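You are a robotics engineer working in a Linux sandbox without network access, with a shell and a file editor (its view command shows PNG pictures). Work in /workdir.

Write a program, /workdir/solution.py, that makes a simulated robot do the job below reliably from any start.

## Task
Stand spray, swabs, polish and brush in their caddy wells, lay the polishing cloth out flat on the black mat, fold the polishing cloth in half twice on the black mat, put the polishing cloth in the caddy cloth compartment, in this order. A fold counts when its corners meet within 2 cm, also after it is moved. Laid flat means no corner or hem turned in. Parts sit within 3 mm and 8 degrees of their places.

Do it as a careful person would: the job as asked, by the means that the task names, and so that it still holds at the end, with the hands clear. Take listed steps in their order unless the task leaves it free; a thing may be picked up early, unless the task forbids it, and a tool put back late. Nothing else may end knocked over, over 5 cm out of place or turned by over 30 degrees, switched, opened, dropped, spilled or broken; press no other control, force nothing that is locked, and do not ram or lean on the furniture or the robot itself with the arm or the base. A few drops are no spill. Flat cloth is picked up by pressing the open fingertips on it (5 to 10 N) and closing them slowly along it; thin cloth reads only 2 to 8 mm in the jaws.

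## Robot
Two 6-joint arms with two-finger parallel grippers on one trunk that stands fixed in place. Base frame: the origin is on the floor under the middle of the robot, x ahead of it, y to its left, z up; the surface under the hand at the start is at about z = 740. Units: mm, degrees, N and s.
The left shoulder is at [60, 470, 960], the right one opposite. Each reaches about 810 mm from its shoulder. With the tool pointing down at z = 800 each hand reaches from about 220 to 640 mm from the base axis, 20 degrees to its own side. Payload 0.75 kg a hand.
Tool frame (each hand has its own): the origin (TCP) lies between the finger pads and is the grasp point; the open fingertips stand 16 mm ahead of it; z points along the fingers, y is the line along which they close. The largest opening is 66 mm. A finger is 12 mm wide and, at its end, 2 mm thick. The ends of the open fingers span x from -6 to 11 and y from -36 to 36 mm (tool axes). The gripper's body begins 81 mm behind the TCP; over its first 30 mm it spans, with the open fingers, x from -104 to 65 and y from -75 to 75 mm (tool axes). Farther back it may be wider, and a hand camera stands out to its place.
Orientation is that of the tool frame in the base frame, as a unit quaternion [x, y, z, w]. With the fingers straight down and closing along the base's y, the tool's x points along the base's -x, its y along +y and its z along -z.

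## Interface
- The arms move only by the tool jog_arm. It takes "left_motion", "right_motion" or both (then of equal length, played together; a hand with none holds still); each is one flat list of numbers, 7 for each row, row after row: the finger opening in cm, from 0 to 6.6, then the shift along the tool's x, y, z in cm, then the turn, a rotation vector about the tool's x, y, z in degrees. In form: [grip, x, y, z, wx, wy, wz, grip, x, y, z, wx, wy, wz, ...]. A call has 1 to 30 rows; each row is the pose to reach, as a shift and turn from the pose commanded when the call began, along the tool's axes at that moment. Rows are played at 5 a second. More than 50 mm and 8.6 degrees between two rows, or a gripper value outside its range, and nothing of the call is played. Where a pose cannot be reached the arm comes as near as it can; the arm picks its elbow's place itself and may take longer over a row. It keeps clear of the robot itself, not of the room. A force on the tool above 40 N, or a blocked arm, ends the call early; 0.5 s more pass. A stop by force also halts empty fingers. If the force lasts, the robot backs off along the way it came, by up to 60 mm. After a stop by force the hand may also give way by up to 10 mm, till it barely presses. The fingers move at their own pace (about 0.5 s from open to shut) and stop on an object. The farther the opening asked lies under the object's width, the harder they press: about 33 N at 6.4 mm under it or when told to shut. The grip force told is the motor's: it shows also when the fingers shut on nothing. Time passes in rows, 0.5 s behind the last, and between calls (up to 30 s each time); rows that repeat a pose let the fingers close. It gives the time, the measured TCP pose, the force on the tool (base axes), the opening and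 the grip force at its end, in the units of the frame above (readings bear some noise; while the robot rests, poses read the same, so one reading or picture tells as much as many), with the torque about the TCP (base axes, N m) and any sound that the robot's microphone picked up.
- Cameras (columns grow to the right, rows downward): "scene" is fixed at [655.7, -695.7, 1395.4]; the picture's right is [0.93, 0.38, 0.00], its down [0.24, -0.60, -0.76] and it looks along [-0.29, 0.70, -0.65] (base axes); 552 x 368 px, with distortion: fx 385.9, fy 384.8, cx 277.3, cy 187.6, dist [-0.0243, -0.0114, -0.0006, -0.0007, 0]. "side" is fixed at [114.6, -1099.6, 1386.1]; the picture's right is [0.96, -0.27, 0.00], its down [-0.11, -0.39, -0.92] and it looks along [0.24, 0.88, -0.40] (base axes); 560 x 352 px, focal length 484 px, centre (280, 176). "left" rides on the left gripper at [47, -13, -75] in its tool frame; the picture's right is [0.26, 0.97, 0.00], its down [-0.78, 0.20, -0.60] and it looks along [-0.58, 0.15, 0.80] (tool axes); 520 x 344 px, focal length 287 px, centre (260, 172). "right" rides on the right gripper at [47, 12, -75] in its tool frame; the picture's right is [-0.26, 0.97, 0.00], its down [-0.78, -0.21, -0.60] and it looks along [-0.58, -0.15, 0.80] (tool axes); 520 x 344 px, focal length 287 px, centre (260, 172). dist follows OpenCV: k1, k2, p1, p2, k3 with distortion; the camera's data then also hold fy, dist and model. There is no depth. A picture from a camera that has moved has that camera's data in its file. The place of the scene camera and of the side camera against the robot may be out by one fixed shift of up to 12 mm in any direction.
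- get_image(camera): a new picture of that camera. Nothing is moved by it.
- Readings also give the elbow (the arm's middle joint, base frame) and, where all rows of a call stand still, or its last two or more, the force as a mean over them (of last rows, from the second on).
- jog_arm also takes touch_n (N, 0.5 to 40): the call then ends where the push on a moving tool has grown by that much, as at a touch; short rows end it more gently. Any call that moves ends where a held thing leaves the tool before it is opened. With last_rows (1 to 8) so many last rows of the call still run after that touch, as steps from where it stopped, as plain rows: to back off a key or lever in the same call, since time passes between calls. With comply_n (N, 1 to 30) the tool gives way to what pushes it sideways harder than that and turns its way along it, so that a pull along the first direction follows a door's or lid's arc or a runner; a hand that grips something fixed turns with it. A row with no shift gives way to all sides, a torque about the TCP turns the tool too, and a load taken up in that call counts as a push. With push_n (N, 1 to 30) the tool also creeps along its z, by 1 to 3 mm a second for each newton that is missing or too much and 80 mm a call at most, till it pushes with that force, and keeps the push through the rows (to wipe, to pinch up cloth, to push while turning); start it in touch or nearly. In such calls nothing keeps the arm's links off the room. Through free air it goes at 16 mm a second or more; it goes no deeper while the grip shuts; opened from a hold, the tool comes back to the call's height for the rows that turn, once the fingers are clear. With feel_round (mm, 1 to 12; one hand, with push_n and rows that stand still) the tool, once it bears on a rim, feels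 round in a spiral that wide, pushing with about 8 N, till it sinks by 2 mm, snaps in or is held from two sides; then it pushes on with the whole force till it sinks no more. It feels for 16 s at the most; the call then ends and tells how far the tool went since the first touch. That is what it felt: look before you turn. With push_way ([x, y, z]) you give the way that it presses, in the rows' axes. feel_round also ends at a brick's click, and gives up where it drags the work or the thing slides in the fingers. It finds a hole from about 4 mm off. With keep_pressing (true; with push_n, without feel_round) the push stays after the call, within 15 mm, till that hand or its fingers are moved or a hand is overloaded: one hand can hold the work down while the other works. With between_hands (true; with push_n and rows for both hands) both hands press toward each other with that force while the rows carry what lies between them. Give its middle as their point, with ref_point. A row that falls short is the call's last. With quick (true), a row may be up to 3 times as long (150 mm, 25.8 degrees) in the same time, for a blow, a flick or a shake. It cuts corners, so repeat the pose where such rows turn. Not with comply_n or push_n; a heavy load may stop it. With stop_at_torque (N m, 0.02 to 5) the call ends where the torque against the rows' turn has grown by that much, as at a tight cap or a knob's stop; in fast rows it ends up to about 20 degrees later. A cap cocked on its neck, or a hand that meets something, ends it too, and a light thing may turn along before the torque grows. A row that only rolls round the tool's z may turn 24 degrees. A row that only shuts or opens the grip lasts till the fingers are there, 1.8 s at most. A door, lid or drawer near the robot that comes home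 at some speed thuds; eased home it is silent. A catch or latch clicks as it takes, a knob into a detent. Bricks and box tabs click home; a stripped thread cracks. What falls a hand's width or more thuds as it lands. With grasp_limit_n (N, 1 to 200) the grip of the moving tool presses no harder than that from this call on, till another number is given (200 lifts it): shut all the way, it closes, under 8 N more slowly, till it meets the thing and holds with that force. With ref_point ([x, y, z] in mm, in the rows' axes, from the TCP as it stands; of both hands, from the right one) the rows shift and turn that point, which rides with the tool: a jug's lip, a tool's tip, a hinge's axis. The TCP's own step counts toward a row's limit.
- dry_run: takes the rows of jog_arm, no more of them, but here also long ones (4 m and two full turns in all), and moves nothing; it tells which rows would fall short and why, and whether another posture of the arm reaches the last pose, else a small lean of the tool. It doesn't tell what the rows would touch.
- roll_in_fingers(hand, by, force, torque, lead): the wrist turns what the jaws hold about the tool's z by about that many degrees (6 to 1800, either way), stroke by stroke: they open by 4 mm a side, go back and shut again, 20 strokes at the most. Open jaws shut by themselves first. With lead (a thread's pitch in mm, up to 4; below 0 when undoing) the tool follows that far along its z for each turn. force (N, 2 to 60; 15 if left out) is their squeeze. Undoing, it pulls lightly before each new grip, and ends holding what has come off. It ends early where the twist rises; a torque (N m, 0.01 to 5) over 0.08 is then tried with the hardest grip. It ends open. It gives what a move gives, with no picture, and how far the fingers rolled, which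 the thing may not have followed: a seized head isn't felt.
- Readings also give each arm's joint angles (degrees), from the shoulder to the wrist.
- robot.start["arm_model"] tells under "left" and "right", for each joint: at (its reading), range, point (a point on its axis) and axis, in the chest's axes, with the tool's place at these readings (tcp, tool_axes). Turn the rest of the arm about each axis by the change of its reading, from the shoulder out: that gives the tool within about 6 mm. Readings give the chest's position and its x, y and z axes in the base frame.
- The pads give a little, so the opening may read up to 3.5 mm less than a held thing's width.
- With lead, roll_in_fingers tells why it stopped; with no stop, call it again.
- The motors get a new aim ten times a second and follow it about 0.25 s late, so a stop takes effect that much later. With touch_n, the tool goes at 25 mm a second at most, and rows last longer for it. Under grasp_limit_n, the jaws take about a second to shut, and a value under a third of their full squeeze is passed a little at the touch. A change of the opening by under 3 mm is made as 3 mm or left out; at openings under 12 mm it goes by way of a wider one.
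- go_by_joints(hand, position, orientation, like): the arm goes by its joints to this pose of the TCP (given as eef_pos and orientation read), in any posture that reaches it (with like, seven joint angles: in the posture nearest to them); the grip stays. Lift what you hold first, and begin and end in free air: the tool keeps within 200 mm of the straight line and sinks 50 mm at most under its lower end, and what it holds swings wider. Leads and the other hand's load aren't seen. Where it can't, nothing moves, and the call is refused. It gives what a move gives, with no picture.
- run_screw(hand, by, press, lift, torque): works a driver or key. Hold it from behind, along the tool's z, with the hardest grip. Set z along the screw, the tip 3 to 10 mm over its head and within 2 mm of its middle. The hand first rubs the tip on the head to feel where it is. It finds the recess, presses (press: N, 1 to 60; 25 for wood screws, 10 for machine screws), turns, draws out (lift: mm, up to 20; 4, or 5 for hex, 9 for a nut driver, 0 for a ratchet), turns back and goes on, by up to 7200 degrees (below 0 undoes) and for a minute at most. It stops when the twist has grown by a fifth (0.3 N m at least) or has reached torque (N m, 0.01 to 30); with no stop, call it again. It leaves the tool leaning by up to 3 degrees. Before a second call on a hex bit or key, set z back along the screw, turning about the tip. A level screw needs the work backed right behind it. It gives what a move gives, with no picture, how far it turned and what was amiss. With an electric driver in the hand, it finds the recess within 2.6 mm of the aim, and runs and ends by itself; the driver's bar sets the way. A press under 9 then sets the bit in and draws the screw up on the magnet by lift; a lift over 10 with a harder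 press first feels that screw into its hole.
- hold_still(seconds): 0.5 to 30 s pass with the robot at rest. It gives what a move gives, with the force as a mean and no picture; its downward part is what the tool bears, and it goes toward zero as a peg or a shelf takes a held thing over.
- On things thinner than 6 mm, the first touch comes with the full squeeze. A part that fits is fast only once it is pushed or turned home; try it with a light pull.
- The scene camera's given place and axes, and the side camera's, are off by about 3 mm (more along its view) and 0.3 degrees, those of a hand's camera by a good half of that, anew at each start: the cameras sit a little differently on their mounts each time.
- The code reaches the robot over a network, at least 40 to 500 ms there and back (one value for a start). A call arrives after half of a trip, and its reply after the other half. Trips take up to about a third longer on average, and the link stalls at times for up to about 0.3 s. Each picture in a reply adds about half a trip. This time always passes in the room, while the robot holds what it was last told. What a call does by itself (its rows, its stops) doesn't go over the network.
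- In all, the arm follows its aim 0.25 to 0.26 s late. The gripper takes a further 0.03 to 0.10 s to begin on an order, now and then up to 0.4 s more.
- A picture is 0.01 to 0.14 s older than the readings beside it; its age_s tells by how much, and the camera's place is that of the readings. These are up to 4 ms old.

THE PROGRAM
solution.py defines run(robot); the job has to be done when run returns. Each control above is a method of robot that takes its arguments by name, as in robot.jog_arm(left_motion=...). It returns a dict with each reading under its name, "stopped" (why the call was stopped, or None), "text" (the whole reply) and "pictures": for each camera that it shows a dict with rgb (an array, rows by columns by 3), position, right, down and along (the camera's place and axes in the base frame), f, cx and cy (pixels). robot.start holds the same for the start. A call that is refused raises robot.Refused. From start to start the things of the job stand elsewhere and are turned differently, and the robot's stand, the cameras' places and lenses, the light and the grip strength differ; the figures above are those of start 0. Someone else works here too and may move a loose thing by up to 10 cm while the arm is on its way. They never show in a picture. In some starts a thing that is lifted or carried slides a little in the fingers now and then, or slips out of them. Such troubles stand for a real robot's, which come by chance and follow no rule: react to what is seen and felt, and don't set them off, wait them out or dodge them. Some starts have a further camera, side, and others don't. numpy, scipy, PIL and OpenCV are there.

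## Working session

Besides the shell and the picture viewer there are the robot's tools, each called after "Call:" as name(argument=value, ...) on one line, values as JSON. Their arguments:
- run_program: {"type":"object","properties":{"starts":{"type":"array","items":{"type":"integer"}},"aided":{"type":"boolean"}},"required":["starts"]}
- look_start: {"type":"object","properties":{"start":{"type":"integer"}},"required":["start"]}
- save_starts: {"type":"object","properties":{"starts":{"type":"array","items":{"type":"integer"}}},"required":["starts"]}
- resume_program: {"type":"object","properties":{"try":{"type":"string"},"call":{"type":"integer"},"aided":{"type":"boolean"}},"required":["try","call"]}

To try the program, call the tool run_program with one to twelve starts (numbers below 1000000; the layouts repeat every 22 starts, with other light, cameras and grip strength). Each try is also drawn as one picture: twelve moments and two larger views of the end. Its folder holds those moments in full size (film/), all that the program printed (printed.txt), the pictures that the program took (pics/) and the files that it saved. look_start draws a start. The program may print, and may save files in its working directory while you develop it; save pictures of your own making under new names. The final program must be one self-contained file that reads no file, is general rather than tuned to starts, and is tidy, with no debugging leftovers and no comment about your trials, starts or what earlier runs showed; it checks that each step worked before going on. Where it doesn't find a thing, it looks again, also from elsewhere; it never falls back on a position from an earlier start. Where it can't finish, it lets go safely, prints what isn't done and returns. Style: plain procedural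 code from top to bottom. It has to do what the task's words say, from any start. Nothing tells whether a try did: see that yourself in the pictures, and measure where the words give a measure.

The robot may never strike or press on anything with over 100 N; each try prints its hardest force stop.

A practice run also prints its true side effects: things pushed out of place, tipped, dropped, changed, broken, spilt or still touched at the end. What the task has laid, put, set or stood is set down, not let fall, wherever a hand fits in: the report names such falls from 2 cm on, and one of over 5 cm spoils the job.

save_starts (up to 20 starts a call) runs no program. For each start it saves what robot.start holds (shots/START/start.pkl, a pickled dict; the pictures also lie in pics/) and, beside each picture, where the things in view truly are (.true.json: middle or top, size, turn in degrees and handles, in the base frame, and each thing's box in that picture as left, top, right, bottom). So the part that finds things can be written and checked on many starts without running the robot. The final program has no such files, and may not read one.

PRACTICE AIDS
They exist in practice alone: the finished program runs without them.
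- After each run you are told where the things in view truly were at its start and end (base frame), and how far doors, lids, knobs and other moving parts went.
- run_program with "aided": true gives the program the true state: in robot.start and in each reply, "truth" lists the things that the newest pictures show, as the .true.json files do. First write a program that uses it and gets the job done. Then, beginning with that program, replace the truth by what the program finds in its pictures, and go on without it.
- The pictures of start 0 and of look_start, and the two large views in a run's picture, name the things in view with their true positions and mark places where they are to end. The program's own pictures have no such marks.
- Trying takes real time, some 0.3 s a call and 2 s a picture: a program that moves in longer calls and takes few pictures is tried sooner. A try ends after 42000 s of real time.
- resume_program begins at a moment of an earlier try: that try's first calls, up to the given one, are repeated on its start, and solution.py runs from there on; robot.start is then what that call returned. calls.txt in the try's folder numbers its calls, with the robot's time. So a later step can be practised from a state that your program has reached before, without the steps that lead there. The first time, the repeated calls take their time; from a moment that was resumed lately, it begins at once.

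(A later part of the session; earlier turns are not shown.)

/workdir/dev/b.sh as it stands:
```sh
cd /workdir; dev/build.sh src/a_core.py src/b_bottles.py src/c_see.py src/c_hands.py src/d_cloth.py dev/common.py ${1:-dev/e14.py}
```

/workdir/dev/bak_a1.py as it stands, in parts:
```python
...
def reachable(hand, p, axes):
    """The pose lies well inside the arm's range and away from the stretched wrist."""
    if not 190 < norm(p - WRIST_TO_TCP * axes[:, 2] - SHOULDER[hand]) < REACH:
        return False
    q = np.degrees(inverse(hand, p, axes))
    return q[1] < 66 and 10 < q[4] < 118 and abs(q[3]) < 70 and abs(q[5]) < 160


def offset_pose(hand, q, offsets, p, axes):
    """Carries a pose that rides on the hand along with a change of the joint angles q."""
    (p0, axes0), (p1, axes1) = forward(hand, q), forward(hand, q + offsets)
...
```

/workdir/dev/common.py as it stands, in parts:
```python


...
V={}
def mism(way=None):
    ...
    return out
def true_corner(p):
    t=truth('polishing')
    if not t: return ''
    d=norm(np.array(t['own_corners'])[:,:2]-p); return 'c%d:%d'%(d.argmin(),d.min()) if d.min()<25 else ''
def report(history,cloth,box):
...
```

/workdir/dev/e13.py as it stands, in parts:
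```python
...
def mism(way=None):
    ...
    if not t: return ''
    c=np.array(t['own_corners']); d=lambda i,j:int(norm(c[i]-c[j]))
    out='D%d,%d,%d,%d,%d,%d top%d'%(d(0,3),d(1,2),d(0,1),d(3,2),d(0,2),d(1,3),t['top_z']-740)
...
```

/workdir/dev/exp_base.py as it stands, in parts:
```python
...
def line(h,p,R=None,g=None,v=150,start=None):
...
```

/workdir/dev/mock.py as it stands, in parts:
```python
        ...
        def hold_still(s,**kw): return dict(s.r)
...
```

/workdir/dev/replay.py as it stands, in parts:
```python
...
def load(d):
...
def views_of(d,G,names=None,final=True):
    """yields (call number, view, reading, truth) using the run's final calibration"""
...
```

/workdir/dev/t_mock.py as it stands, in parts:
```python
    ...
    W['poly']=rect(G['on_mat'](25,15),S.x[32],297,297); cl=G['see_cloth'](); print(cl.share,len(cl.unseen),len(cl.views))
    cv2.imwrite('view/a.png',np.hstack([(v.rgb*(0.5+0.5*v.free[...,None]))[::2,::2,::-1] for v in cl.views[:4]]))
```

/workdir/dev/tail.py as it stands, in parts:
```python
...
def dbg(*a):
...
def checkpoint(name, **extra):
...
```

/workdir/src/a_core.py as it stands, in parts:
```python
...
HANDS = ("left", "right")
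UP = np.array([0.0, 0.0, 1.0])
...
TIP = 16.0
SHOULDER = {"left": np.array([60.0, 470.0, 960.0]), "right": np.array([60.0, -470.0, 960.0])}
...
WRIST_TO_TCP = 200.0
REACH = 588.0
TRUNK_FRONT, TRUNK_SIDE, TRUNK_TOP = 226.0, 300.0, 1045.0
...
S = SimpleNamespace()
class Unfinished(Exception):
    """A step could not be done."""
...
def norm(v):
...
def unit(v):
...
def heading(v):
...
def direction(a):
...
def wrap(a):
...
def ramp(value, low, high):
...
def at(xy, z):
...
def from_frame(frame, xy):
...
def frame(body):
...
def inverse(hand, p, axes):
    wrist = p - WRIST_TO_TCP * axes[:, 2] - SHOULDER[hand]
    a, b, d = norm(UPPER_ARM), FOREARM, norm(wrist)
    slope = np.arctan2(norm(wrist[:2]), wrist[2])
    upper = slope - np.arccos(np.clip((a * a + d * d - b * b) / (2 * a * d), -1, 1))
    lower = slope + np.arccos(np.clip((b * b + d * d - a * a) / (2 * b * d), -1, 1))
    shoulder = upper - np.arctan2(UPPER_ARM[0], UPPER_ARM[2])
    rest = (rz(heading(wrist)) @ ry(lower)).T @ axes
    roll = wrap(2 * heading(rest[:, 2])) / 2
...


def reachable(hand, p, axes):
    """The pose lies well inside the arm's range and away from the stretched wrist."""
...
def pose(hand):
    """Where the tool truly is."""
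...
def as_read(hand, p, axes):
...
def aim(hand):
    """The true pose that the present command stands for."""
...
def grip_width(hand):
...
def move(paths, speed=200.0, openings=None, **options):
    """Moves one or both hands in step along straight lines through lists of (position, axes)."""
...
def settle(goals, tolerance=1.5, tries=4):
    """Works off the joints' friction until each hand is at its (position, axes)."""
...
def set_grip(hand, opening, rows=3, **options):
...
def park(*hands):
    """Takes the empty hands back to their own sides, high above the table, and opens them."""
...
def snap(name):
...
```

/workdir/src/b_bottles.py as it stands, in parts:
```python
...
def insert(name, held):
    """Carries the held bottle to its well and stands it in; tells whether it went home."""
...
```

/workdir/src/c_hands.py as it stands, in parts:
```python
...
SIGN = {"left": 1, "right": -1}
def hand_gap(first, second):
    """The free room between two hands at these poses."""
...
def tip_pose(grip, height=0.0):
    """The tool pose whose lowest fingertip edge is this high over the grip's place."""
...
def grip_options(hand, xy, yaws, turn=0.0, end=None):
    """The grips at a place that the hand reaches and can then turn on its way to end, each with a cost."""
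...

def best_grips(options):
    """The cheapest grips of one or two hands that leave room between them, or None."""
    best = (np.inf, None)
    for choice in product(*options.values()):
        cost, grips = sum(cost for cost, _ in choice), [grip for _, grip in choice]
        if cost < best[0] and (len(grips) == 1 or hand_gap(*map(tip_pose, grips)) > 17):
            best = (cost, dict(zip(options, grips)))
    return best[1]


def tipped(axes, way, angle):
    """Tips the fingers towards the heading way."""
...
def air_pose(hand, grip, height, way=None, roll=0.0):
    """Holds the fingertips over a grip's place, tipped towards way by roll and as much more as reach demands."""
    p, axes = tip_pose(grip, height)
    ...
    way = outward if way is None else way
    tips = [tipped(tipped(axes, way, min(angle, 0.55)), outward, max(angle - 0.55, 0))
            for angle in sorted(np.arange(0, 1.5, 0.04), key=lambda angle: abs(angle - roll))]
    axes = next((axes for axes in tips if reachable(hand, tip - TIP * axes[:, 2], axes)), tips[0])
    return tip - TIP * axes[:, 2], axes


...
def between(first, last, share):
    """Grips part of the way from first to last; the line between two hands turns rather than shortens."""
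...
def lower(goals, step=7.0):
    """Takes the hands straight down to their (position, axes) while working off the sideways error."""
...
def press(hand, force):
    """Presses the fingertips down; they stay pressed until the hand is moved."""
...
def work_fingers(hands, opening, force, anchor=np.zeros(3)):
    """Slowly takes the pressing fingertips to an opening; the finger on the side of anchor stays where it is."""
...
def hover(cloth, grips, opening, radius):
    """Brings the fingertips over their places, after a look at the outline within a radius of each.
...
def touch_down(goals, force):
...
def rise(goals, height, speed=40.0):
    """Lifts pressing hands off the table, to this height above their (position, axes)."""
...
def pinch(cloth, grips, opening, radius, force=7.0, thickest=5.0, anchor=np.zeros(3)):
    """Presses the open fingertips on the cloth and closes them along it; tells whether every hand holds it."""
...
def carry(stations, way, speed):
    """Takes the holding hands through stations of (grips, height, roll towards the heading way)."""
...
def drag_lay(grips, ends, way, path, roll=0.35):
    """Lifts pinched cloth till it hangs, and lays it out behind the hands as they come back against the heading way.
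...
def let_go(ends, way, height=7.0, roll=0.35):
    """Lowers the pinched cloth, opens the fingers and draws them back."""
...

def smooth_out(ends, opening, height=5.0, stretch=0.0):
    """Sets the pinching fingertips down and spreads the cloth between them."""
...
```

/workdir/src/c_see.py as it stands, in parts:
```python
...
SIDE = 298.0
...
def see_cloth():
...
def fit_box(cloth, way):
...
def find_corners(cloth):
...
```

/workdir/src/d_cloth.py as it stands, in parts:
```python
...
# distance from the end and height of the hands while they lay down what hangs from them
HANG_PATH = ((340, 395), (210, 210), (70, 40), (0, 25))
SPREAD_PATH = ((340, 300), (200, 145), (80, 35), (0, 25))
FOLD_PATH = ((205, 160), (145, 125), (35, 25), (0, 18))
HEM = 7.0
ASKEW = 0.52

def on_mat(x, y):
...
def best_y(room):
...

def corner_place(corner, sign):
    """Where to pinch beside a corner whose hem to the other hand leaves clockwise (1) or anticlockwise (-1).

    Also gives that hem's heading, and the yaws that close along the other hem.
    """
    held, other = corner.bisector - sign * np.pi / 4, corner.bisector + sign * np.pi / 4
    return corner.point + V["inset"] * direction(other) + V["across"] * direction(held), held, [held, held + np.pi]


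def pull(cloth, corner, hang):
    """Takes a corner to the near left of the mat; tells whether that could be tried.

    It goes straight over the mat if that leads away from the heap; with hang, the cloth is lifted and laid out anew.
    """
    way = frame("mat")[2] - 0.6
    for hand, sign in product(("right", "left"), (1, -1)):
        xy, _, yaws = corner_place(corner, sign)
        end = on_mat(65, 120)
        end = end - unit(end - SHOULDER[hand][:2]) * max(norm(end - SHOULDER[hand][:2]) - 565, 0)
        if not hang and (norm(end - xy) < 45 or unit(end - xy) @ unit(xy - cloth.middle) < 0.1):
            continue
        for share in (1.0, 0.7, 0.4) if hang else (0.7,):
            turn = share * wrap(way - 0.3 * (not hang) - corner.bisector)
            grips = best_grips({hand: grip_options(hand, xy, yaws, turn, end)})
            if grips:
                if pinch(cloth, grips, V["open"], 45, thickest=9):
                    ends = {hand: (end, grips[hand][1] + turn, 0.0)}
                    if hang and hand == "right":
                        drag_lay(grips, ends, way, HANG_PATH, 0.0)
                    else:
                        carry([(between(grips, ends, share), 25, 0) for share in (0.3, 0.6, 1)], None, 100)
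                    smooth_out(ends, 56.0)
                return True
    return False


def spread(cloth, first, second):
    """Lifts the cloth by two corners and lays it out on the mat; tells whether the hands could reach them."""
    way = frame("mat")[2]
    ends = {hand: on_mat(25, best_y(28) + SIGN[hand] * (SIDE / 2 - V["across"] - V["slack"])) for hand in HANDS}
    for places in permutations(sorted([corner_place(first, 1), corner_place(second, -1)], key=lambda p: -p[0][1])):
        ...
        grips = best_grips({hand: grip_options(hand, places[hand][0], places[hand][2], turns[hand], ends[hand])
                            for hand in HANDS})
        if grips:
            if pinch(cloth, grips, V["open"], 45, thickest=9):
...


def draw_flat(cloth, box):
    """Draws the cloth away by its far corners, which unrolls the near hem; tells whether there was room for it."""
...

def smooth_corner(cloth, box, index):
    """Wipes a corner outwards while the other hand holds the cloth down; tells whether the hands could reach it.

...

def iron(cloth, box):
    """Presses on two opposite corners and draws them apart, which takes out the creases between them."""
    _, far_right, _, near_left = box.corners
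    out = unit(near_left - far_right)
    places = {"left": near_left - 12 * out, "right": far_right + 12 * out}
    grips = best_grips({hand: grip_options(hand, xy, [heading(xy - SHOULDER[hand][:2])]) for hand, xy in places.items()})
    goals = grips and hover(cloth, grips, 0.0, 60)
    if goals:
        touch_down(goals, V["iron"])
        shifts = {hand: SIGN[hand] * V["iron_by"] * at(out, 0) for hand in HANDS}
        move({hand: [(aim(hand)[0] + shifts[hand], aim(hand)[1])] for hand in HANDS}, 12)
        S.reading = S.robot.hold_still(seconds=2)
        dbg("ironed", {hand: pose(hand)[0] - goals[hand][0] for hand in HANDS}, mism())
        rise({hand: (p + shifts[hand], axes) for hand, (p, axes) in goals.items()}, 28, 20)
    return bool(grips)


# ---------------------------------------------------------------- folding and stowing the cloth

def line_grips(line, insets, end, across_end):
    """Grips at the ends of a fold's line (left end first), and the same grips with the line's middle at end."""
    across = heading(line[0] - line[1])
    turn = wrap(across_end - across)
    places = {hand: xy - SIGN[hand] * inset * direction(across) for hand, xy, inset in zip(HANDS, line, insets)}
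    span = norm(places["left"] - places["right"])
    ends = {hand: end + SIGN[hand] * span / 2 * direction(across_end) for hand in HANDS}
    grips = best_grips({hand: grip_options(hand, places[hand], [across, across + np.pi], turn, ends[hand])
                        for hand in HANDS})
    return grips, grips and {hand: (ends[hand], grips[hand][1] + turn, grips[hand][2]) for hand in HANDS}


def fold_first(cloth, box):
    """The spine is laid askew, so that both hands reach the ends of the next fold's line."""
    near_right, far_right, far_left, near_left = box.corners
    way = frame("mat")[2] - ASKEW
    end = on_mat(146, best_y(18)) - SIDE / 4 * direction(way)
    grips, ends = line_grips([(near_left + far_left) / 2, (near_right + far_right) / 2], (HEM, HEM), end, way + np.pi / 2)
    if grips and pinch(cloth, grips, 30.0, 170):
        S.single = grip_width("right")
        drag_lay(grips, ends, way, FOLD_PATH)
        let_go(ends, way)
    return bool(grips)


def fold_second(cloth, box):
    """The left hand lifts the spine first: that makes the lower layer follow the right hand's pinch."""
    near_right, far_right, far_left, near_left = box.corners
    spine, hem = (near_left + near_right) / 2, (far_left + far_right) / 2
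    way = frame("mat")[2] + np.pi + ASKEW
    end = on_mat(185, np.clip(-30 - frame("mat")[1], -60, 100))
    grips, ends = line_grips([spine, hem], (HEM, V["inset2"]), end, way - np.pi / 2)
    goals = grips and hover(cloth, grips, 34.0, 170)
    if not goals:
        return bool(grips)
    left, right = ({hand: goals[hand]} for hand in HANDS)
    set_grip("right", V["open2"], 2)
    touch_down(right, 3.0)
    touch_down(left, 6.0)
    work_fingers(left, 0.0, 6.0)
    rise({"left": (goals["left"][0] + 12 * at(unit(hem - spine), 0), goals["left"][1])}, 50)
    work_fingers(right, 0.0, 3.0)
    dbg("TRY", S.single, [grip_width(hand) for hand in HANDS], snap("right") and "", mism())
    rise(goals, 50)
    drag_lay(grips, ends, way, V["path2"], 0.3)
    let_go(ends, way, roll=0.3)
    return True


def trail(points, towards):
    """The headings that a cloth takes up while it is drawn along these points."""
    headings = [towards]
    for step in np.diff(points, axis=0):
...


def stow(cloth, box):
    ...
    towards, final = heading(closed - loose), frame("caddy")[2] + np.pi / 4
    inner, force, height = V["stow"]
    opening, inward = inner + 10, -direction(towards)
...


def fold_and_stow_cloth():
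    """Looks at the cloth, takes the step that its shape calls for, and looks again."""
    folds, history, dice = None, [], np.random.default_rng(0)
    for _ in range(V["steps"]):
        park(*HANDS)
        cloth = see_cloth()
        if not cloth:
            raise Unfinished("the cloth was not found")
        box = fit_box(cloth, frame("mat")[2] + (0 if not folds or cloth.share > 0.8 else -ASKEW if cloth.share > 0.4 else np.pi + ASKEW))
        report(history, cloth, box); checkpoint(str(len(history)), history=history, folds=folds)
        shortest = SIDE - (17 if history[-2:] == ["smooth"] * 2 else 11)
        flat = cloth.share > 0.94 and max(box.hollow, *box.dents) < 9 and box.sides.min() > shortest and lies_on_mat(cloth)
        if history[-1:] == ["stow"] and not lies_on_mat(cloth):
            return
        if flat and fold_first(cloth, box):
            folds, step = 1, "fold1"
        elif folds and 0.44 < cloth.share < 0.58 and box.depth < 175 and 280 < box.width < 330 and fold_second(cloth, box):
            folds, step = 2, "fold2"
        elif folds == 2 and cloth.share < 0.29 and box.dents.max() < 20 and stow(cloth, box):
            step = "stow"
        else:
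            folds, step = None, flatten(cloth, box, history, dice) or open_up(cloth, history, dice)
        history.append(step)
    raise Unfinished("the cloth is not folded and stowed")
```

```bash
cd /workdir && python - <<'E'
import re
s=open('src/a_core.py').read()
s=s.replace('''    wrist = p - WRIST_TO_TCP * axes[:, 2]
    at_trunk = wrist[0] < TRUNK_FRONT and abs(wrist[1]) < TRUNK_SIDE and wrist[2] < TRUNK_TOP
    if at_trunk or not 190 < norm(wrist - SHOULDER[hand]) < REACH:
        return False
    q = np.degrees(inverse(hand, p, axes))
    return q[1] < 66 and 10 < q[4] < 118 and abs(q[3]) < 70 and abs(q[5]) < 160
''','''    if not 190 < norm(p - WRIST_TO_TCP * axes[:, 2] - SHOULDER[hand]) < REACH:
        return False
    q = np.degrees(inverse(hand, p, axes))
    p, axes = as_read(hand, p, axes)
    x, y, z = p - WRIST_TO_TCP * axes[:, 2]
    at_trunk = x < TRUNK_FRONT and abs(y) < TRUNK_SIDE and z < TRUNK_TOP
    return not at_trunk and q[1] < 66 and 10 < q[4] < 118 and abs(q[3]) < 70 and abs(q[5]) < 160
''')
open('src/a_core.py','w').write(s)

s=open('src/c_hands.py').read()
s=s.replace('''def best_grips(options):
    """The cheapest grips of one or two hands that leave room between them, or None."""
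    best = (np.inf, None)
    for choice in product(*options.values()):
        cost, grips = sum(cost for cost, _ in choice), [grip for _, grip in choice]
        if cost < best[0] and (len(grips) == 1 or hand_gap(*map(tip_pose, grips)) > 17):
            best = (cost, dict(zip(options, grips)))
    return best[1]
''','''def best_grips(options, room=17.0):
    """The cheapest grips of one or two hands that leave this room between them, or None."""
    for choice in sorted(product(*options.values()), key=lambda choice: sum(cost for cost, _ in choice)):
        grips = {hand: grip for hand, (_, grip) in zip(options, choice)}
        poses = [tip_pose(grip) for grip in grips.values()]
        read = [as_read(hand, *goal) for hand, goal in zip(grips, poses)]
        if len(grips) == 1 or min(hand_gap(*poses), hand_gap(*read)) > room:
            return grips
    return None
''')
a=s.index('def smooth_out')
s=s[:a]+'''def smooth_out(ends):
    """Sets the pinching fingertips down and spreads the cloth between them."""
    goals = {hand: tip_pose(grip, 5.0) for hand, grip in ends.items()}
    lower(goals)
    work_fingers(ends, 16.0, 0)
    for hand in ends:
        press(hand, 6.0)
    work_fingers(ends, 56.0, 6.0)
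    rise(goals, 50, 80)
'''
open('src/c_hands.py','w').write(s)

s=open('src/d_cloth.py').read()
s=s.replace("HANG_PATH = ((340, 395), (210, 210), (70, 40), (0, 25))\n","")
a=s.index('def corner_place'); b=s.index('def draw_flat')
s=s[:a]+'''def corner_place(corner, sign):
    """Where to pinch beside a corner whose hem to the other hand leaves anticlockwise (1) or clockwise (-1).

    Also gives that hem's heading.
    """
    held, other = corner.bisector - sign * np.pi / 4, corner.bisector + sign * np.pi / 4
    return corner.point + INSET * direction(other) + ALONG_HEM * direction(held), held


def pull(cloth, corner, end):
    """Draws a corner over the mat to the place end; tells whether a hand could reach it."""
    for hand, sign in product(("right", "left"), (1, -1)):
        xy, yaw = corner_place(corner, sign)
        goal = end - unit(end - SHOULDER[hand][:2]) * max(norm(end - SHOULDER[hand][:2]) - 565, 0)
        turn = np.clip(0.7 * wrap(frame("mat")[2] - 0.9 - corner.bisector), -0.8, 0.8)
        grips = best_grips({hand: grip_options(hand, xy, [yaw, yaw + np.pi], turn, goal)})
        if grips:
            if pinch(cloth, grips, 32.0, 45, thickest=9):
                ends = {hand: (goal, grips[hand][1] + turn, 0.0)}
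                carry([(between(grips, ends, share), 25, 0) for share in (0.3, 0.6, 1)], None, 100)
                smooth_out(ends)
            return True
    return False


def spread(cloth, hold):
    """Lifts the cloth at two places and lays it out on the mat; returns where these then lie, if it could try.

    A hem that faces the robot stays on its side. Otherwise the hands go away from the robot, so that the
    corners that hang lowest come to lie where they are best reached.
    """
    yaw = frame("mat")[2] + (0 if hold.facing else 0.15)
    middle = on_mat(25, best_y(28)) if hold.facing else on_mat(0, best_y(20) + 20)
    middle = middle + (0 if hold.facing else max(275, 545 - middle[0])) * direction(frame("mat")[2])
    for hands in (HANDS,) if hold.facing else (HANDS[::-1], HANDS):
        places, options, ends = dict(zip(hands, hold.places)), {}, {}
        for hand in HANDS:
            xy, held = places[hand]
            end = middle + SIGN[hand] * hold.span / 2 * direction(yaw + np.pi / 2)
            turn = wrap(yaw - SIGN[hand] * np.pi / 2 - held)
            options[hand] = []
            for start in (held, held + np.pi):
                for _, grip in grip_options(hand, end, [start + turn])[:1]:
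                    found = grip_options(hand, xy, [start], turn, end)
                    ends.update({(hand, option[1]): grip for _, option in found})
                    options[hand] += found
        crossed = abs(wrap(heading(places["left"][0] - places["right"][0]) - np.pi / 2)) > 1.75
        grips = None if crossed else best_grips(options)
        if grips:
            if not pinch(cloth, grips, 32.0, 45, thickest=9):
                return [grip[0] for grip in grips.values()]
            ends = {hand: ends[hand, grips[hand][1]] for hand in HANDS}
            drag_lay(grips, ends, yaw if hold.facing else yaw + np.pi, SPREAD_PATH, 0.0)
            smooth_out(ends)
            return [grip[0] for grip in ends.values()]
    return None


def find_holds(cloth, corners):
    """Pairs of places at which two hands might lift the cloth, each with its promise of laying it flat."""
    holds, count, outline_ = [], len(cloth.edge), cloth.edge.astype(np.float32)

    def add(score, places, span, facing=False):
        holds.append(SimpleNamespace(score=score, places=places, span=span, facing=facing))

    for a, b in permutations(corners, 2):
        arc, chord = (b.index - a.index) % count, norm(a.point - b.point)
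        hem = np.exp(-((arc - SIDE + 8) / 40) ** 2) * ramp(chord, 200, 245) * ramp(chord, SIDE + 20, SIDE + 8)
        if hem > 0.05:
            for facing, weight in ((True, 1.2), (False, 0.5)):
                add(weight * hem * a.quality * b.quality, [corner_place(a, 1), corner_place(b, -1)],
                    SIDE - 2 * ALONG_HEM - 3, facing)
        if a.index < b.index and chord > 180:
            first, second = (corner.point + 26 * direction(corner.bisector) for corner in (a, b))
            add(0.02 * (chord / SIDE) ** 2 * (0.5 + a.quality + b.quality),
                [(first, heading(second - first)), (second, heading(first - second))], min(chord - 30, 330))
    for corner, sign in product(corners, (1, -1)):
        for arc in range(270, 150, -22):
            run = cloth.edge[(corner.index + sign * np.arange(arc + 10)) % count]
            back = unit(run[-30] - run[-1])
            inward = sign * np.array([back[1], -back[0]])
            xy = run[arc] + INSET * inward
            if cv2.pointPolygonTest(outline_, tuple(xy + 16 * inward), True) > 4:
                add(0.25 * corner.quality * (arc / 270) ** 2 * ramp(norm(run[-1] - run[0]) / len(run), 0.88, 0.97),
                    [corner_place(corner, sign), (xy, heading(back))][::sign], arc - ALONG_HEM)
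    return sorted([hold for hold in holds if hold.score > 0.001], key=lambda hold: -hold.score)


def open_up(cloth, history, dice):
    """Takes one step with a cloth that does not lie flat; returns its name."""
    corners = find_corners(cloth)
    for corner in corners:
        fresh = min([ramp(norm(corner.point - xy), 40, 100) for xy in S.held], default=1)
        corner.quality = (corner.quality + 0.05) * (0.3 + 0.7 * fresh) * dice.uniform(0.8, 1)
    corners.sort(key=lambda corner: -corner.quality)
    holds, S.held, end = find_holds(cloth, corners), [], on_mat(65, 120)
    dbg("corners", [(c.point, round(c.quality, 2), true_corner(c.point)) for c in corners if c.quality > 0.1 or true_corner(c.point)])
    if not history and not any(hold.facing and hold.score > 0.35 for hold in holds):
        for corner in corners:
            outwards = unit(end - corner.point) @ unit(corner.point - cloth.middle) > 0.1
            if corner.quality > 0.22 and outwards and norm(end - corner.point) > 45 and pull(cloth, corner, end):
                return "pull"
    for rank, hold in enumerate(holds):
        S.held = spread(cloth, hold) or []
        if S.held:
            dbg("hold", rank, hold.score, int(hold.span), [true_corner(xy, 40) for xy, _ in hold.places])
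            return "spread" if hold.facing else "turn"
    if any(pull(cloth, corner, on_mat(100, 0) + 0.3 * (corner.point - cloth.middle)) for corner in corners):
        return "pull"
    raise Unfinished("the cloth lies out of reach")


'''+s[b:]
s=s.replace("HEM = 7.0\n","HEM, INSET, ALONG_HEM = 7.0, 23.0, 10.0\n")
a=s.index('def smooth_corner'); b=s.index('# ---------------------------------------------------------------- folding and stowing')
s=s[:a]+'''def iron(cloth, box):
    """Presses on the ends of the shorter diagonal and draws them apart, which takes out the creases between them."""
    right = norm(box.tips[:2] - box.tips[2:]).argmin()
    out = unit(box.tips[right + 2] - box.tips[right])
    places = {"left": box.tips[right + 2] - 10 * out, "right": box.tips[right] + 10 * out}
    grips = best_grips({hand: [(cost, (xy, *grip[1:])) for cost, grip in
                               grip_options(hand, xy + 20 * SIGN[hand] * out, [heading(xy - SHOULDER[hand][:2])])]
                        for hand, xy in places.items()})
    goals = grips and hover(cloth, grips, 0.0, 60)
    if goals:
        touch_down(goals, 8.0)
        shifts = {hand: SIGN[hand] * 22 * at(out, 0) for hand in HANDS}
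        move({hand: [(aim(hand)[0] + shifts[hand], aim(hand)[1])] for hand in HANDS}, 12)
        S.reading = S.robot.hold_still(seconds=2)
        dbg("ironed", right, mism())
        rise({hand: (p + shifts[hand], axes) for hand, (p, axes) in goals.items()}, 28, 20)
    return bool(grips)


def is_flat(cloth, box, slack):
    """No corner or hem is turned in, and no side falls short by more than slack."""
    return (cloth.share > 0.94 and box.hollow < 10 and box.dents.max() < 12 and box.sides.min() > SIDE - slack
            and lies_on_mat(cloth))


def flatten(cloth, box, history):
    """Takes one step with a cloth that lies nearly flat; returns its name, or None if none is of use."""
    recent = history[max([k for k, step in enumerate(history) if step not in ("draw", "iron")], default=0):]
    far_side_whole = box.sides[1] > SIDE - 28 and box.dents[1:3].max() < 12
    near_side_whole = box.sides[::2].min() > SIDE - 18 and max(box.hollow, *box.dents[::3]) < 9 and lies_on_mat(cloth)
    if cloth.share > 0.8 and far_side_whole and not near_side_whole and recent.count("draw") < 2:
        if draw_flat(cloth, box):
            return "draw"
    taut = norm(box.tips[:2] - box.tips[2:]).min() > SIDE * np.sqrt(2) - V["taut"] and box.sides.min() > SIDE - 14
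    if cloth.share > 0.92 and box.dents.max() < 14 and not taut and recent.count("iron") < 2 and iron(cloth, box):
        return "iron"
    return None


'''+s[b:]
s=s.replace("def line_grips(line, insets, end, across_end):","def line_grips(line, insets, end, across_end):").replace('''                        for hand in HANDS})
    return grips, grips and''','''                        for hand in HANDS}, 24.0)
    return grips, grips and''')
a=s.index('def fold_first'); b=s.index('def trail')
s=s[:a]+'''def fold_first(cloth, box):
    """The spine is laid askew, so that both hands reach the ends of the next fold's line."""
    near_right, far_right, far_left, near_left = box.corners
    way = frame("mat")[2] - ASKEW
    end = on_mat(150, best_y(18)) - SIDE / 4 * direction(way)
    grips, ends = line_grips([(near_left + far_left) / 2, (near_right + far_right) / 2], (HEM, HEM), end, way + np.pi / 2)
    if grips and pinch(cloth, grips, 30.0, 170):
        drag_lay(grips, ends, way, FOLD_PATH, V["roll1"])
        let_go(ends, way, roll=V["roll1"])
        S.held = [grip[0] for grip in ends.values()]
    return bool(grips)


def grip_ridge(hand, axes):
    """Lets go of the ridge between the pressing fingertips and takes it again above its foot."""
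    foot = pose(hand)[0]
    for height in (V["h"], 9.0, 3.0, 12.0):
        set_grip(hand, max(grip_width(hand), 23.0))
        rise({hand: (foot, axes)}, 25)
        set_grip(hand, 30.0, 2)
        goal = {hand: (foot + height * UP, axes)}
        lower(goal, 4.0)
        settle(goal, 2.5, 3)
        at_ = pose(hand)[0] - foot; snap(hand)
        work_fingers(goal, 0.0, 0)
        dbg("TRY", hand[0], at_.round(), grip_width(hand), snap(hand) and "", mism())
        if 1.0 < grip_width(hand) < 5.5:
            return True
    return False


def fold_second(cloth, box):
    """The left hand lifts the spine first: that makes the lower layer follow the right hand's pinch."""
    near_right, far_right, far_left, near_left = box.corners
    spine, hem = (near_left + near_right) / 2, (far_left + far_right) / 2
    way = frame("mat")[2] + np.pi + ASKEW
    end = on_mat(185, np.clip(-30 - frame("mat")[1], -60, 100))
    grips, ends = line_grips([spine, hem], (HEM, 9.0), end, way - np.pi / 2)
    goals = grips and hover(cloth, grips, 34.0, 170)
    if not goals:
        return bool(grips)
    left, right = ({hand: goals[hand]} for hand in HANDS)
    set_grip("right", 47.0, 2)
    touch_down(right, 3.0)
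    touch_down(left, 6.0)
    work_fingers(left, 0.0, 6.0)
    if grip_width("left") > 5.5:
        grip_ridge("left", goals["left"][1])
    rise({"left": (goals["left"][0] + 12 * at(unit(hem - spine), 0), goals["left"][1])}, 50)
    work_fingers(right, 23.0, 3.0)
    dbg("half", [grip_width(hand) for hand in HANDS], snap("right") and "", mism())
    grip_ridge("right", goals["right"][1])
    rise(goals, 50)
    drag_lay(grips, ends, way, FOLD_PATH, V["roll2"])
    let_go(ends, way, roll=V["roll2"])
    S.held = [grip[0] for grip in ends.values()]
    return True


'''+s[b:]
s=s.replace('inner, force, height = V["stow"]','inner, force, height = 30.0, 4.0, 42.0')
a=s.index('def fold_and_stow_cloth')
s=s[:a]+'''def fold_and_stow_cloth():
    """Looks at the cloth, takes the step that its shape calls for, and looks again."""
    folds, history, dice, S.held = 0, [], np.random.default_rng(0), []
    for _ in range(V["steps"]):
        park(*HANDS)
        cloth = see_cloth()
        if not cloth:
            raise Unfinished("the cloth was not found")
        box = fit_box(cloth, frame("mat")[2] + (0 if not folds or cloth.share > 0.8 else -ASKEW if cloth.share > 0.4 else np.pi + ASKEW))
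        report(history, cloth, box); checkpoint(str(len(history)), history=history, folds=folds)
        if history[-1:] == ["stow"] and not lies_on_mat(cloth):
            return
        if step := flatten(cloth, box, history):
            folds = 0
        elif is_flat(cloth, box, 19) and fold_first(cloth, box):
            folds, step = 1, "fold1"
        elif folds and 0.44 < cloth.share < 0.56 and box.depth < 158 and 280 < box.width < 318 and fold_second(cloth, box):
            folds, step = 2, "fold2"
        elif folds == 2 and cloth.share < 0.29 and box.dents.max() < 20 and stow(cloth, box):
            step = "stow"
        else:
            folds, step = 0, open_up(cloth, history, dice)
        history.append(step)
    raise Unfinished("the cloth is not folded and stowed")
'''
open('src/d_cloth.py','w').write(s)
s=open('dev/common.py').read().replace("def true_corner(p):","def true_corner(p,r=25):").replace("d.min()<25","d.min()<r")
open('dev/common.py','w').write(s)
E
cat > dev/t_states.py <<'E'
"""t_states.py runglob out.pkl: outline + corners of every SEE state"""
import sys,glob,re,pickle,numpy as np
sys.path.insert(0,'/workdir/dev'); from replay import *
G={'dbg':lambda *a:0}; exec(open('src/a_core.py').read()+open('src/c_see.py').read(),G); out=[]
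for d in sorted(glob.glob(sys.argv[1])):
    text=open(d+'/dbg.txt').read(); marks={int(m[1]):m[2] for m in re.finditer(r'\[(\d+) t\d+\] SEE (\S+)',text)}; last=[]
    for k,v,r,t in views_of(d,G):
        if v.name!='scene': last=(last+[v])[-4:]
        if k in marks:
            c=G['map_cloth'](last); cs=G['find_corners'](c); c.views=None
            out.append((d,k,marks[k],c,cs,t.get('polishing cloth'),G['S'].x.copy()))
pickle.dump(out,open(sys.argv[2],'wb')); print(len(out))
E
time python dev/t_states.py 'runs/027*' view/states027.pkl
```

```text
117
real	1m5.933s
user	1m3.838s
sys	0m1.748s
```

```bash
cd /workdir && cat > dev/t_policy.py <<'E'
"""t_policy.py states.pkl : draws what open_up would do"""
import sys,pickle,numpy as np,cv2,time
OUT=[]; G={'dbg':lambda *a:OUT.append(a),'V':{'taut':12}}; exec(''.join(open(f'src/{n}.py').read() for n in ('a_core','c_see','c_hands','d_cloth')),G); S=G['S']; tiles=[]; R={}
G.update(pinch=lambda c,g,*a,**k:R.update(grips=g) or True,drag_lay=lambda g,e,*a:R.update(ends=e),smooth_out=lambda e:0,carry=lambda *a:0,true_corner=lambda *a:'')
for d,k,last,c,cs,t,x in pickle.load(open(sys.argv[1],'rb')):
    if c.share>0.9 or last=='stow' or (last=='fold1' and 'start3' not in d): continue
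    S.x=x; G['find_corners']=lambda c:cs; R.clear(); OUT.clear(); t0=time.time()
    S.held=[G['on_mat'](25,G['best_y'](28)+y) for y in (-138,138)] if last=='spread' else list(G['fit_box'](c,-0.5).corners[::3]) if last=='fold1' else []
    try: step=G['open_up'](c,[] if last=='-' else [last],np.random.default_rng(0))
    except G['Unfinished']: step='NONE'
    h=[o for o in OUT if o[0]=='hold']; sc=0.42; im=np.zeros((180,180,3),np.uint8); P=lambda p:np.int32(90+(c.middle-np.asarray(p)[...,:2])[...,::-1]*sc)
    cv2.fillPoly(im,[P(c.edge)],(130,110,80))
    for i,p in enumerate(t['own_corners']): cv2.putText(im,str(i),tuple(P(p)+[-3,4]),0,0.4,(80,80,255),1)
    for hand,(xy,yaw,lean) in R.get('grips',{}).items():
        u=16*G['direction'](yaw+np.pi/2); cv2.line(im,tuple(P(xy-u)),tuple(P(xy+u)),(0,255,0) if hand=='left' else (255,0,255),2)
    cv2.putText(im,f"{d.split('start')[-1]}/{k} {step} "+(f"{h[0][1]} {h[0][2]:.2f}" if h else ''),(1,10),0,0.38,(0,255,255),1)
    cv2.putText(im,' '.join('%d'%np.degrees(g[2]) for key in R for g in R[key].values()),(1,176),0,0.38,(255,255,255),1); tiles.append(im)
cols=11; tiles+=[tiles[0]*0]*(-len(tiles)%cols); print(len(tiles))
cv2.imwrite('view/a.png',np.vstack([np.hstack(tiles[i:i+cols]) for i in range(0,len(tiles),cols)]))
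E
time python dev/t_policy.py view/states027.pkl
```

```text
88
real	0m20.167s
user	0m20.288s
sys	0m0.060s
```

View /workdir/view/a.png

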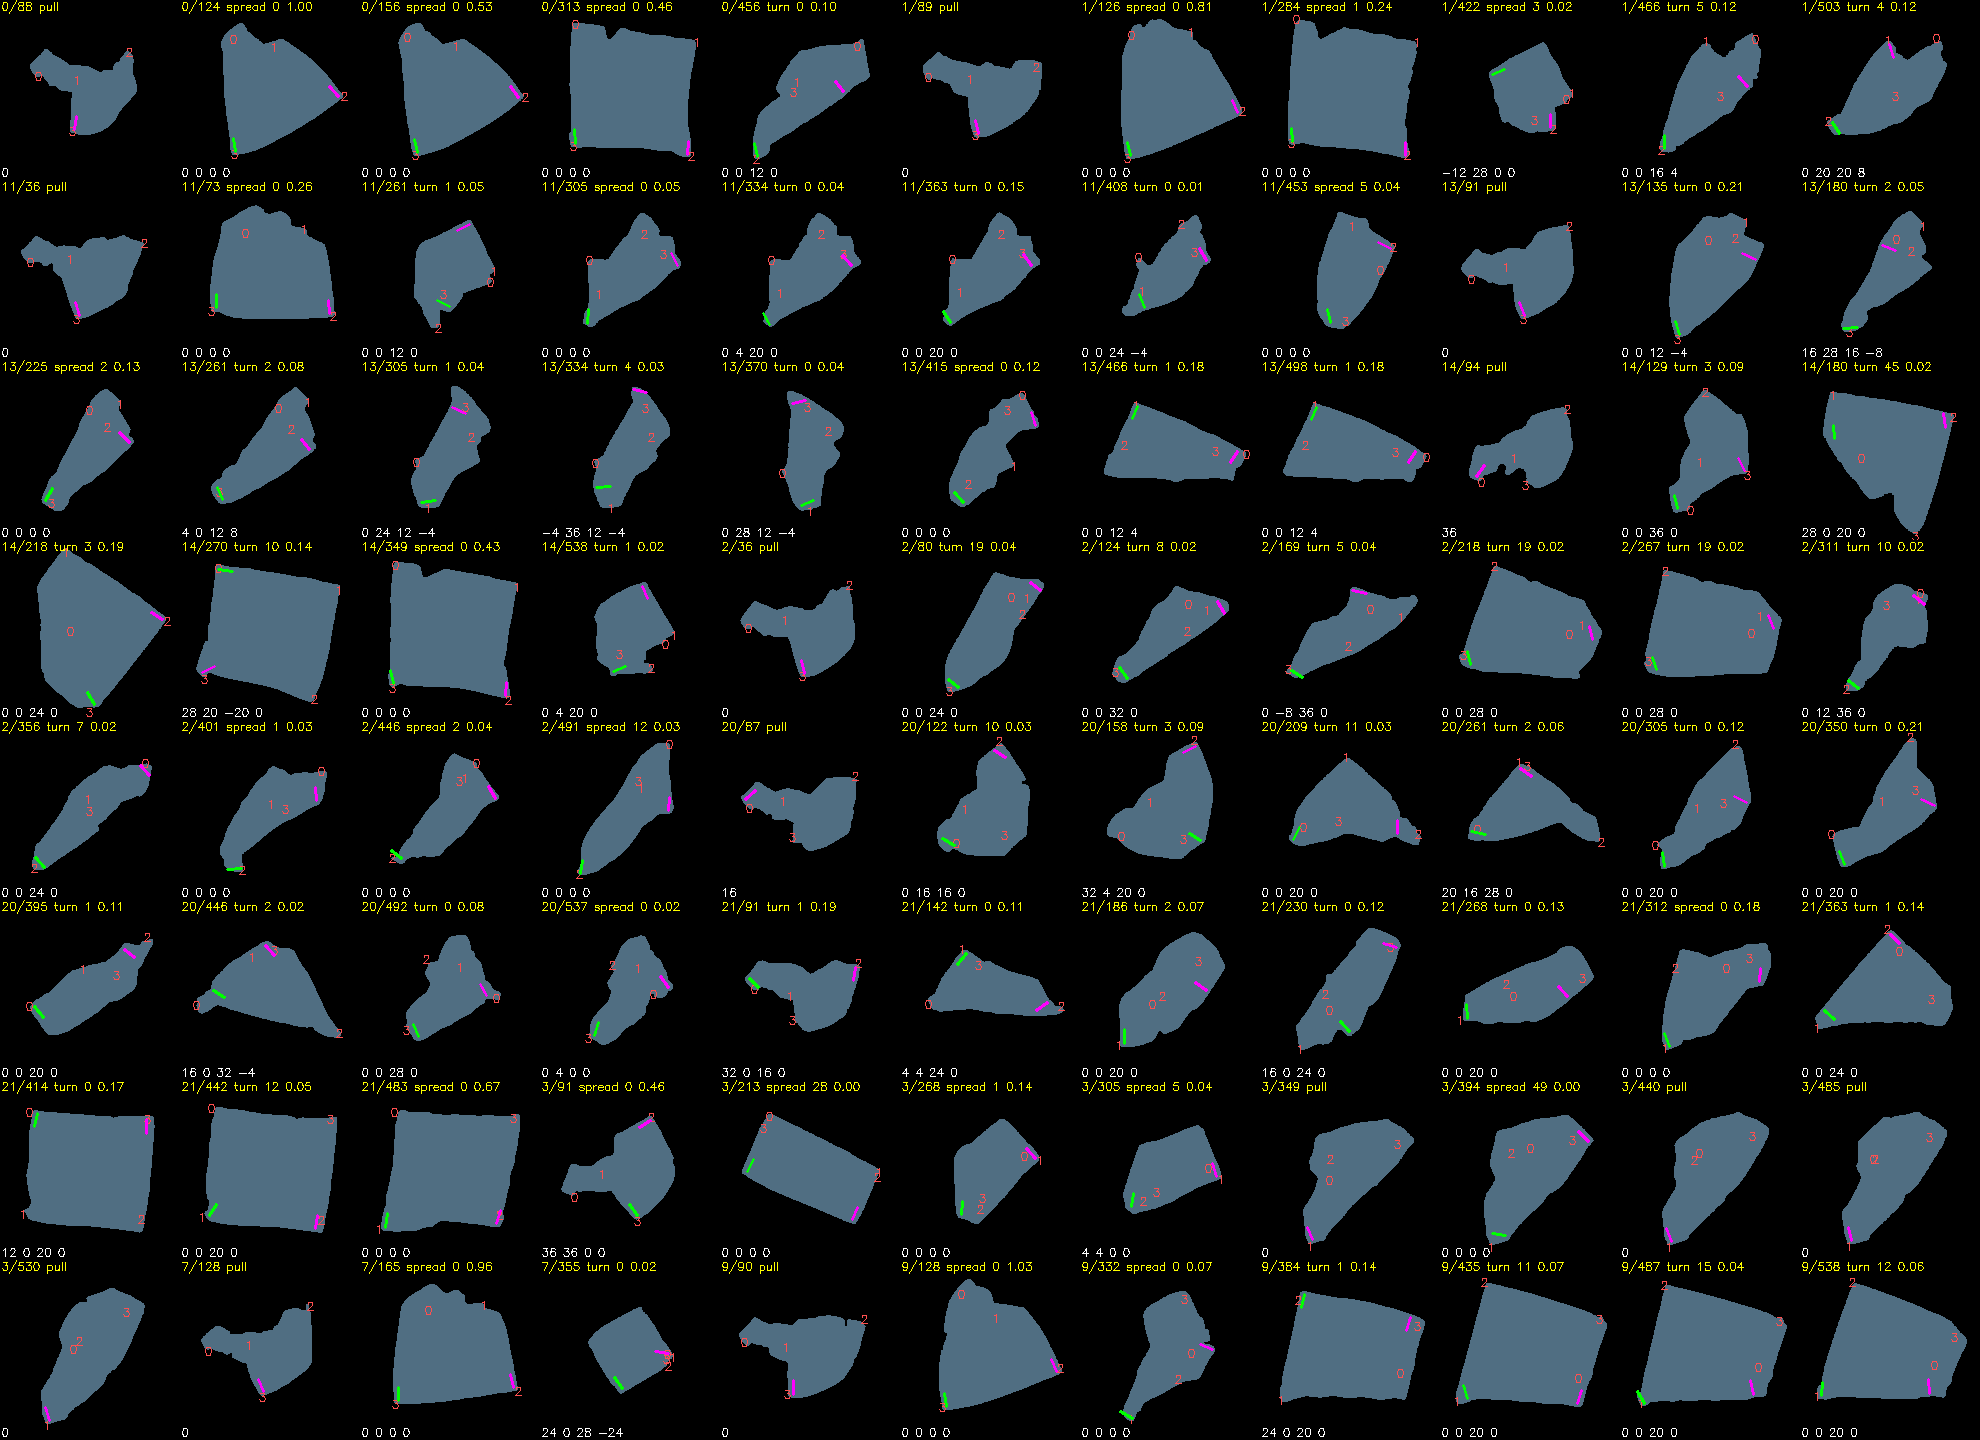

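```bash
cd /workdir && python - <<'E'
s=open('src/c_hands.py').read()
s=s.replace('''    tips = [tipped(tipped(axes, way, min(angle, 0.55)), outward, max(angle - 0.55, 0))
            for angle in sorted(np.arange(0, 1.5, 0.04), key=lambda angle: abs(angle - roll))]
    axes = next((axes for axes in tips if reachable(hand, tip - TIP * axes[:, 2], axes)), tips[0])
''','''    tips = (tipped(tipped(axes, way, np.clip(angle, -0.6, 0.6)), outward, max(abs(angle) - 0.6, 0))
            for angle in sorted(np.arange(-1.48, 1.5, 0.04), key=lambda angle: abs(angle - roll)))
    axes = next((option for option in tips if reachable(hand, tip - TIP * option[:, 2], option)), axes)
''').replace("tipped towards way by roll and as much more as reach demands.","tipped towards the heading way by roll, or as reach demands.")
open('src/c_hands.py','w').write(s)
s=open('src/d_cloth.py').read()
a=s.index('def corner_place'); b=s.index('def draw_flat')
s=s[:a]+'''def hem_end(corner, sign):
    """A corner as the end of the hem that leaves it anticlockwise (1) or clockwise (-1).

    Gives the point, and the headings along that hem and across it.
    """
    return corner.point, corner.bisector - sign * np.pi / 4, corner.bisector + sign * np.pi / 4


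def pinch_place(point, along, across):
    """Where to pinch beside the end of a hem, and the yaws that close across the hem."""
    return point + ALONG_HEM * direction(along) + INSET * direction(across), [along, along + np.pi]


def pull(cloth, corner, end):
    """Draws a corner over the mat to the place end; tells whether a hand could reach it."""
    for hand, sign in product(("right", "left"), (1, -1)):
        goal = end - unit(end - SHOULDER[hand][:2]) * max(norm(end - SHOULDER[hand][:2]) - 565, 0)
        turn = np.clip(0.7 * wrap(frame("mat")[2] - 0.9 - corner.bisector), -0.8, 0.8)
        grips = best_grips({hand: grip_options(hand, *pinch_place(*hem_end(corner, sign)), turn, goal)})
        if grips:
            if pinch(cloth, grips, 32.0, 45, thickest=9):
                ends = {hand: (goal, grips[hand][1] + turn, 0.0)}
                carry([(between(grips, ends, share), 25, 0) for share in (0.3, 0.6, 1)], None, 100)
                smooth_out(ends)
            return True
    return False


def spread(cloth, hold):
    """Lifts the cloth at two places and lays it out on the mat; tells whether the hands could reach them.

    A hem that faces the robot stays on its side. Otherwise the hands go away from the robot, so that the
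    corners that hang lowest come to lie where they are best reached.
    """
    yaw = frame("mat")[2] + (0 if hold.facing else 0.15)
    middle = on_mat(25, best_y(28)) if hold.facing else on_mat(max(275, 545 - on_mat(0, 0)[0]), best_y(20) + 20)
    for hands in (HANDS,) if hold.facing else (HANDS[::-1], HANDS):
        places, options, turns, corners = dict(zip(hands, hold.places)), {}, {}, {}
        if abs(wrap(heading(places["left"][0] - places["right"][0]) - np.pi / 2)) > 1.75:
            continue
        for hand in HANDS:
            point, along, across = places[hand]
            corners[hand] = middle + SIGN[hand] * hold.length / 2 * direction(yaw + np.pi / 2)
            turns[hand] = wrap(yaw - SIGN[hand] * np.pi / 2 - along)
            options[hand] = grip_options(hand, *pinch_place(point, along, across), turns[hand], corners[hand])
            options[hand] += [(cost + 0.4, grip) for cost, grip in
                              grip_options(hand, *pinch_place(point, across, along), turns[hand], corners[hand])
                              if not hold.facing]
        grips = best_grips(options)
        if grips:
            S.held = [grip[0] for grip in grips.values()]
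            if pinch(cloth, grips, 32.0, 45, thickest=9):
                ends = {hand: (from_frame(np.r_[corners[hand], turns[hand]], xy - places[hand][0]), start + turns[hand], 0)
                        for hand, (xy, start, _) in grips.items()}
                level = best_grips({hand: grip_options(hand, xy, [end]) for hand, (xy, end, _) in ends.items()})
                drag_lay(grips, level or ends, yaw if hold.facing else yaw + np.pi, SPREAD_PATH, 0.0)
                if level:
                    smooth_out(level)
                else:
                    let_go(ends, yaw, roll=0.0)
                S.held = list(corners.values())
            return True
    return False


def find_holds(cloth, corners):
    """Pairs of places at which two hands might lift the cloth, each with its promise of laying it flat.

    Best are both ends of a hem, then a corner and a place along its hem, then any two tips far apart.
    """
    holds, count = [], len(cloth.edge)
    for a, b in permutations(corners, 2):
        arc, chord, places = (b.index - a.index) % count, norm(a.point - b.point), [hem_end(a, 1), hem_end(b, -1)]
        hem = np.exp(-((arc - SIDE + 8) / 40) ** 2) * ramp(chord, 200, 245) * ramp(chord, SIDE + 20, SIDE + 8)
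        holds += [(weight * hem * a.quality * b.quality, places, SIDE - 3, facing)
                  for facing, weight in ((True, 1.6), (False, 0.6))]
        if arc < count / 2 and chord > 180:
            holds.append((0.02 * (chord / SIDE) ** 2 * (0.5 + a.quality + b.quality), places, min(chord - 15, 345), False))
    for corner, sign, arc in product(corners, (1, -1), range(280, 160, -22)):
        run = cloth.edge[(corner.index + sign * np.arange(arc)) % count]
        along = heading(run[-30] - run[-1])
        place = (run[-1], along, along - sign * np.pi / 2)
        innermost = pinch_place(*place)[0] + 16 * direction(place[2])
        if cv2.pointPolygonTest(cloth.edge.astype(np.float32), tuple(innermost), True) > 4:
            score = 0.25 * corner.quality * (arc / 280) ** 2 * ramp(norm(run[-1] - run[0]) / arc, 0.88, 0.97)
            holds.append((score, [hem_end(corner, sign), place][::sign], arc, False))
    return [SimpleNamespace(score=score, places=places, length=length, facing=facing)
            for score, places, length, facing in sorted(holds, key=lambda hold: -hold[0]) if score > 0.001]


def open_up(cloth, history, dice):
    """Takes one step with a cloth that does not lie flat; returns its name.

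    The places that were held last count for less, as they did not lead to a flat cloth.
    """
    corners = find_corners(cloth)
    for corner in corners:
        fresh = min([ramp(norm(corner.point - xy), 40, 100) for xy in S.held], default=1)
        corner.quality = (corner.quality + 0.05) * (0.3 + 0.7 * fresh) * dice.uniform(0.8, 1)
    corners.sort(key=lambda corner: -corner.quality)
    S.held, end = [], on_mat(65, 120)
    dbg("corners", [(c.point, round(c.quality, 2), true_corner(c.point)) for c in corners if c.quality > 0.1 or true_corner(c.point)])
    for corner in [] if history else corners:
        outwards = unit(end - corner.point) @ unit(corner.point - cloth.middle) > 0.4
        if corner.quality > 0.15 and outwards and norm(end - corner.point) > 45 and pull(cloth, corner, end):
            return "pull"
    for rank, hold in enumerate(find_holds(cloth, corners)):
        labels = [true_corner(place[0]) for place in hold.places]
        if spread(cloth, hold):
            dbg("hold", rank, hold.score, int(hold.length), labels)
            return "spread" if hold.facing else "turn"
    if any(pull(cloth, corner, on_mat(100, 0) + 0.3 * (corner.point - cloth.middle)) for corner in corners):
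        return "pull"
    raise Unfinished("the cloth lies out of reach")


'''+s[b:]
open('src/d_cloth.py','w').write(s)
s=open('dev/t_policy.py').read().replace("carry=lambda *a:0,","carry=lambda *a:0,let_go=lambda *a,**k:R.update(ends={'x':(0,0,1.73)}),").replace("if c.share>0.9 or","if c.share>0.9 or (last=='hang' and k%3) or")
open('dev/t_policy.py','w').write(s)
E
python dev/t_policy.py view/states027.pkl; python - <<'E'
import json,numpy as np
G={}; exec(''.join(open(f'/workdir/src/{n}.py').read() for n in ('a_core','c_see','c_hands','d_cloth')),G); S=G['S']; S.x=np.zeros(36); o=[]
for st in range(22):
    T={}
    for c in ('scene','left','right'):
        t=json.load(open(f'/workdir/shots/{st}/pics/000_{c}.true.json'))
        for a in (t if isinstance(t,list) else t['things']): T[a['name']]=a
    t=T['black mat']; S.x[30:33]=[*t['top'][:2],np.radians(t['yaw']+90)]; c=T['polishing cloth']; p=np.array(c['own_corners'])[3,:2]; e=G['on_mat'](65,120)
    o.append(f"{st}:{G['unit'](e-p)@G['unit'](p-c['centre'][:2]):.2f}/{G['norm'](e-p):.0f} mat{S.x[30]:.0f},{S.x[31]:.0f}")
print(' '.join(o))
E
```

```text
66
0:0.90/130 mat479,-76 1:0.59/213 mat494,-73 2:0.33/191 mat496,-123 3:0.04/199 mat498,-31 4:0.38/146 mat486,-12 5:-0.39/294 mat413,-41 6:0.26/198 mat498,-100 7:0.20/263 mat487,-75 8:0.11/192 mat491,-1 9:0.71/200 mat474,-100 10:0.32/168 mat438,-108 11:0.28/241 mat471,-85 12:-0.30/184 mat471,-124 13:0.60/206 mat480,-79 14:0.72/219 mat483,-109 15:-0.12/169 mat483,-83 16:0.35/108 mat504,-48 17:0.32/145 mat475,-112 18:0.70/160 mat486,-63 19:0.26/194 mat463,-87 20:0.51/208 mat488,-94 21:0.45/190 mat486,-85
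```

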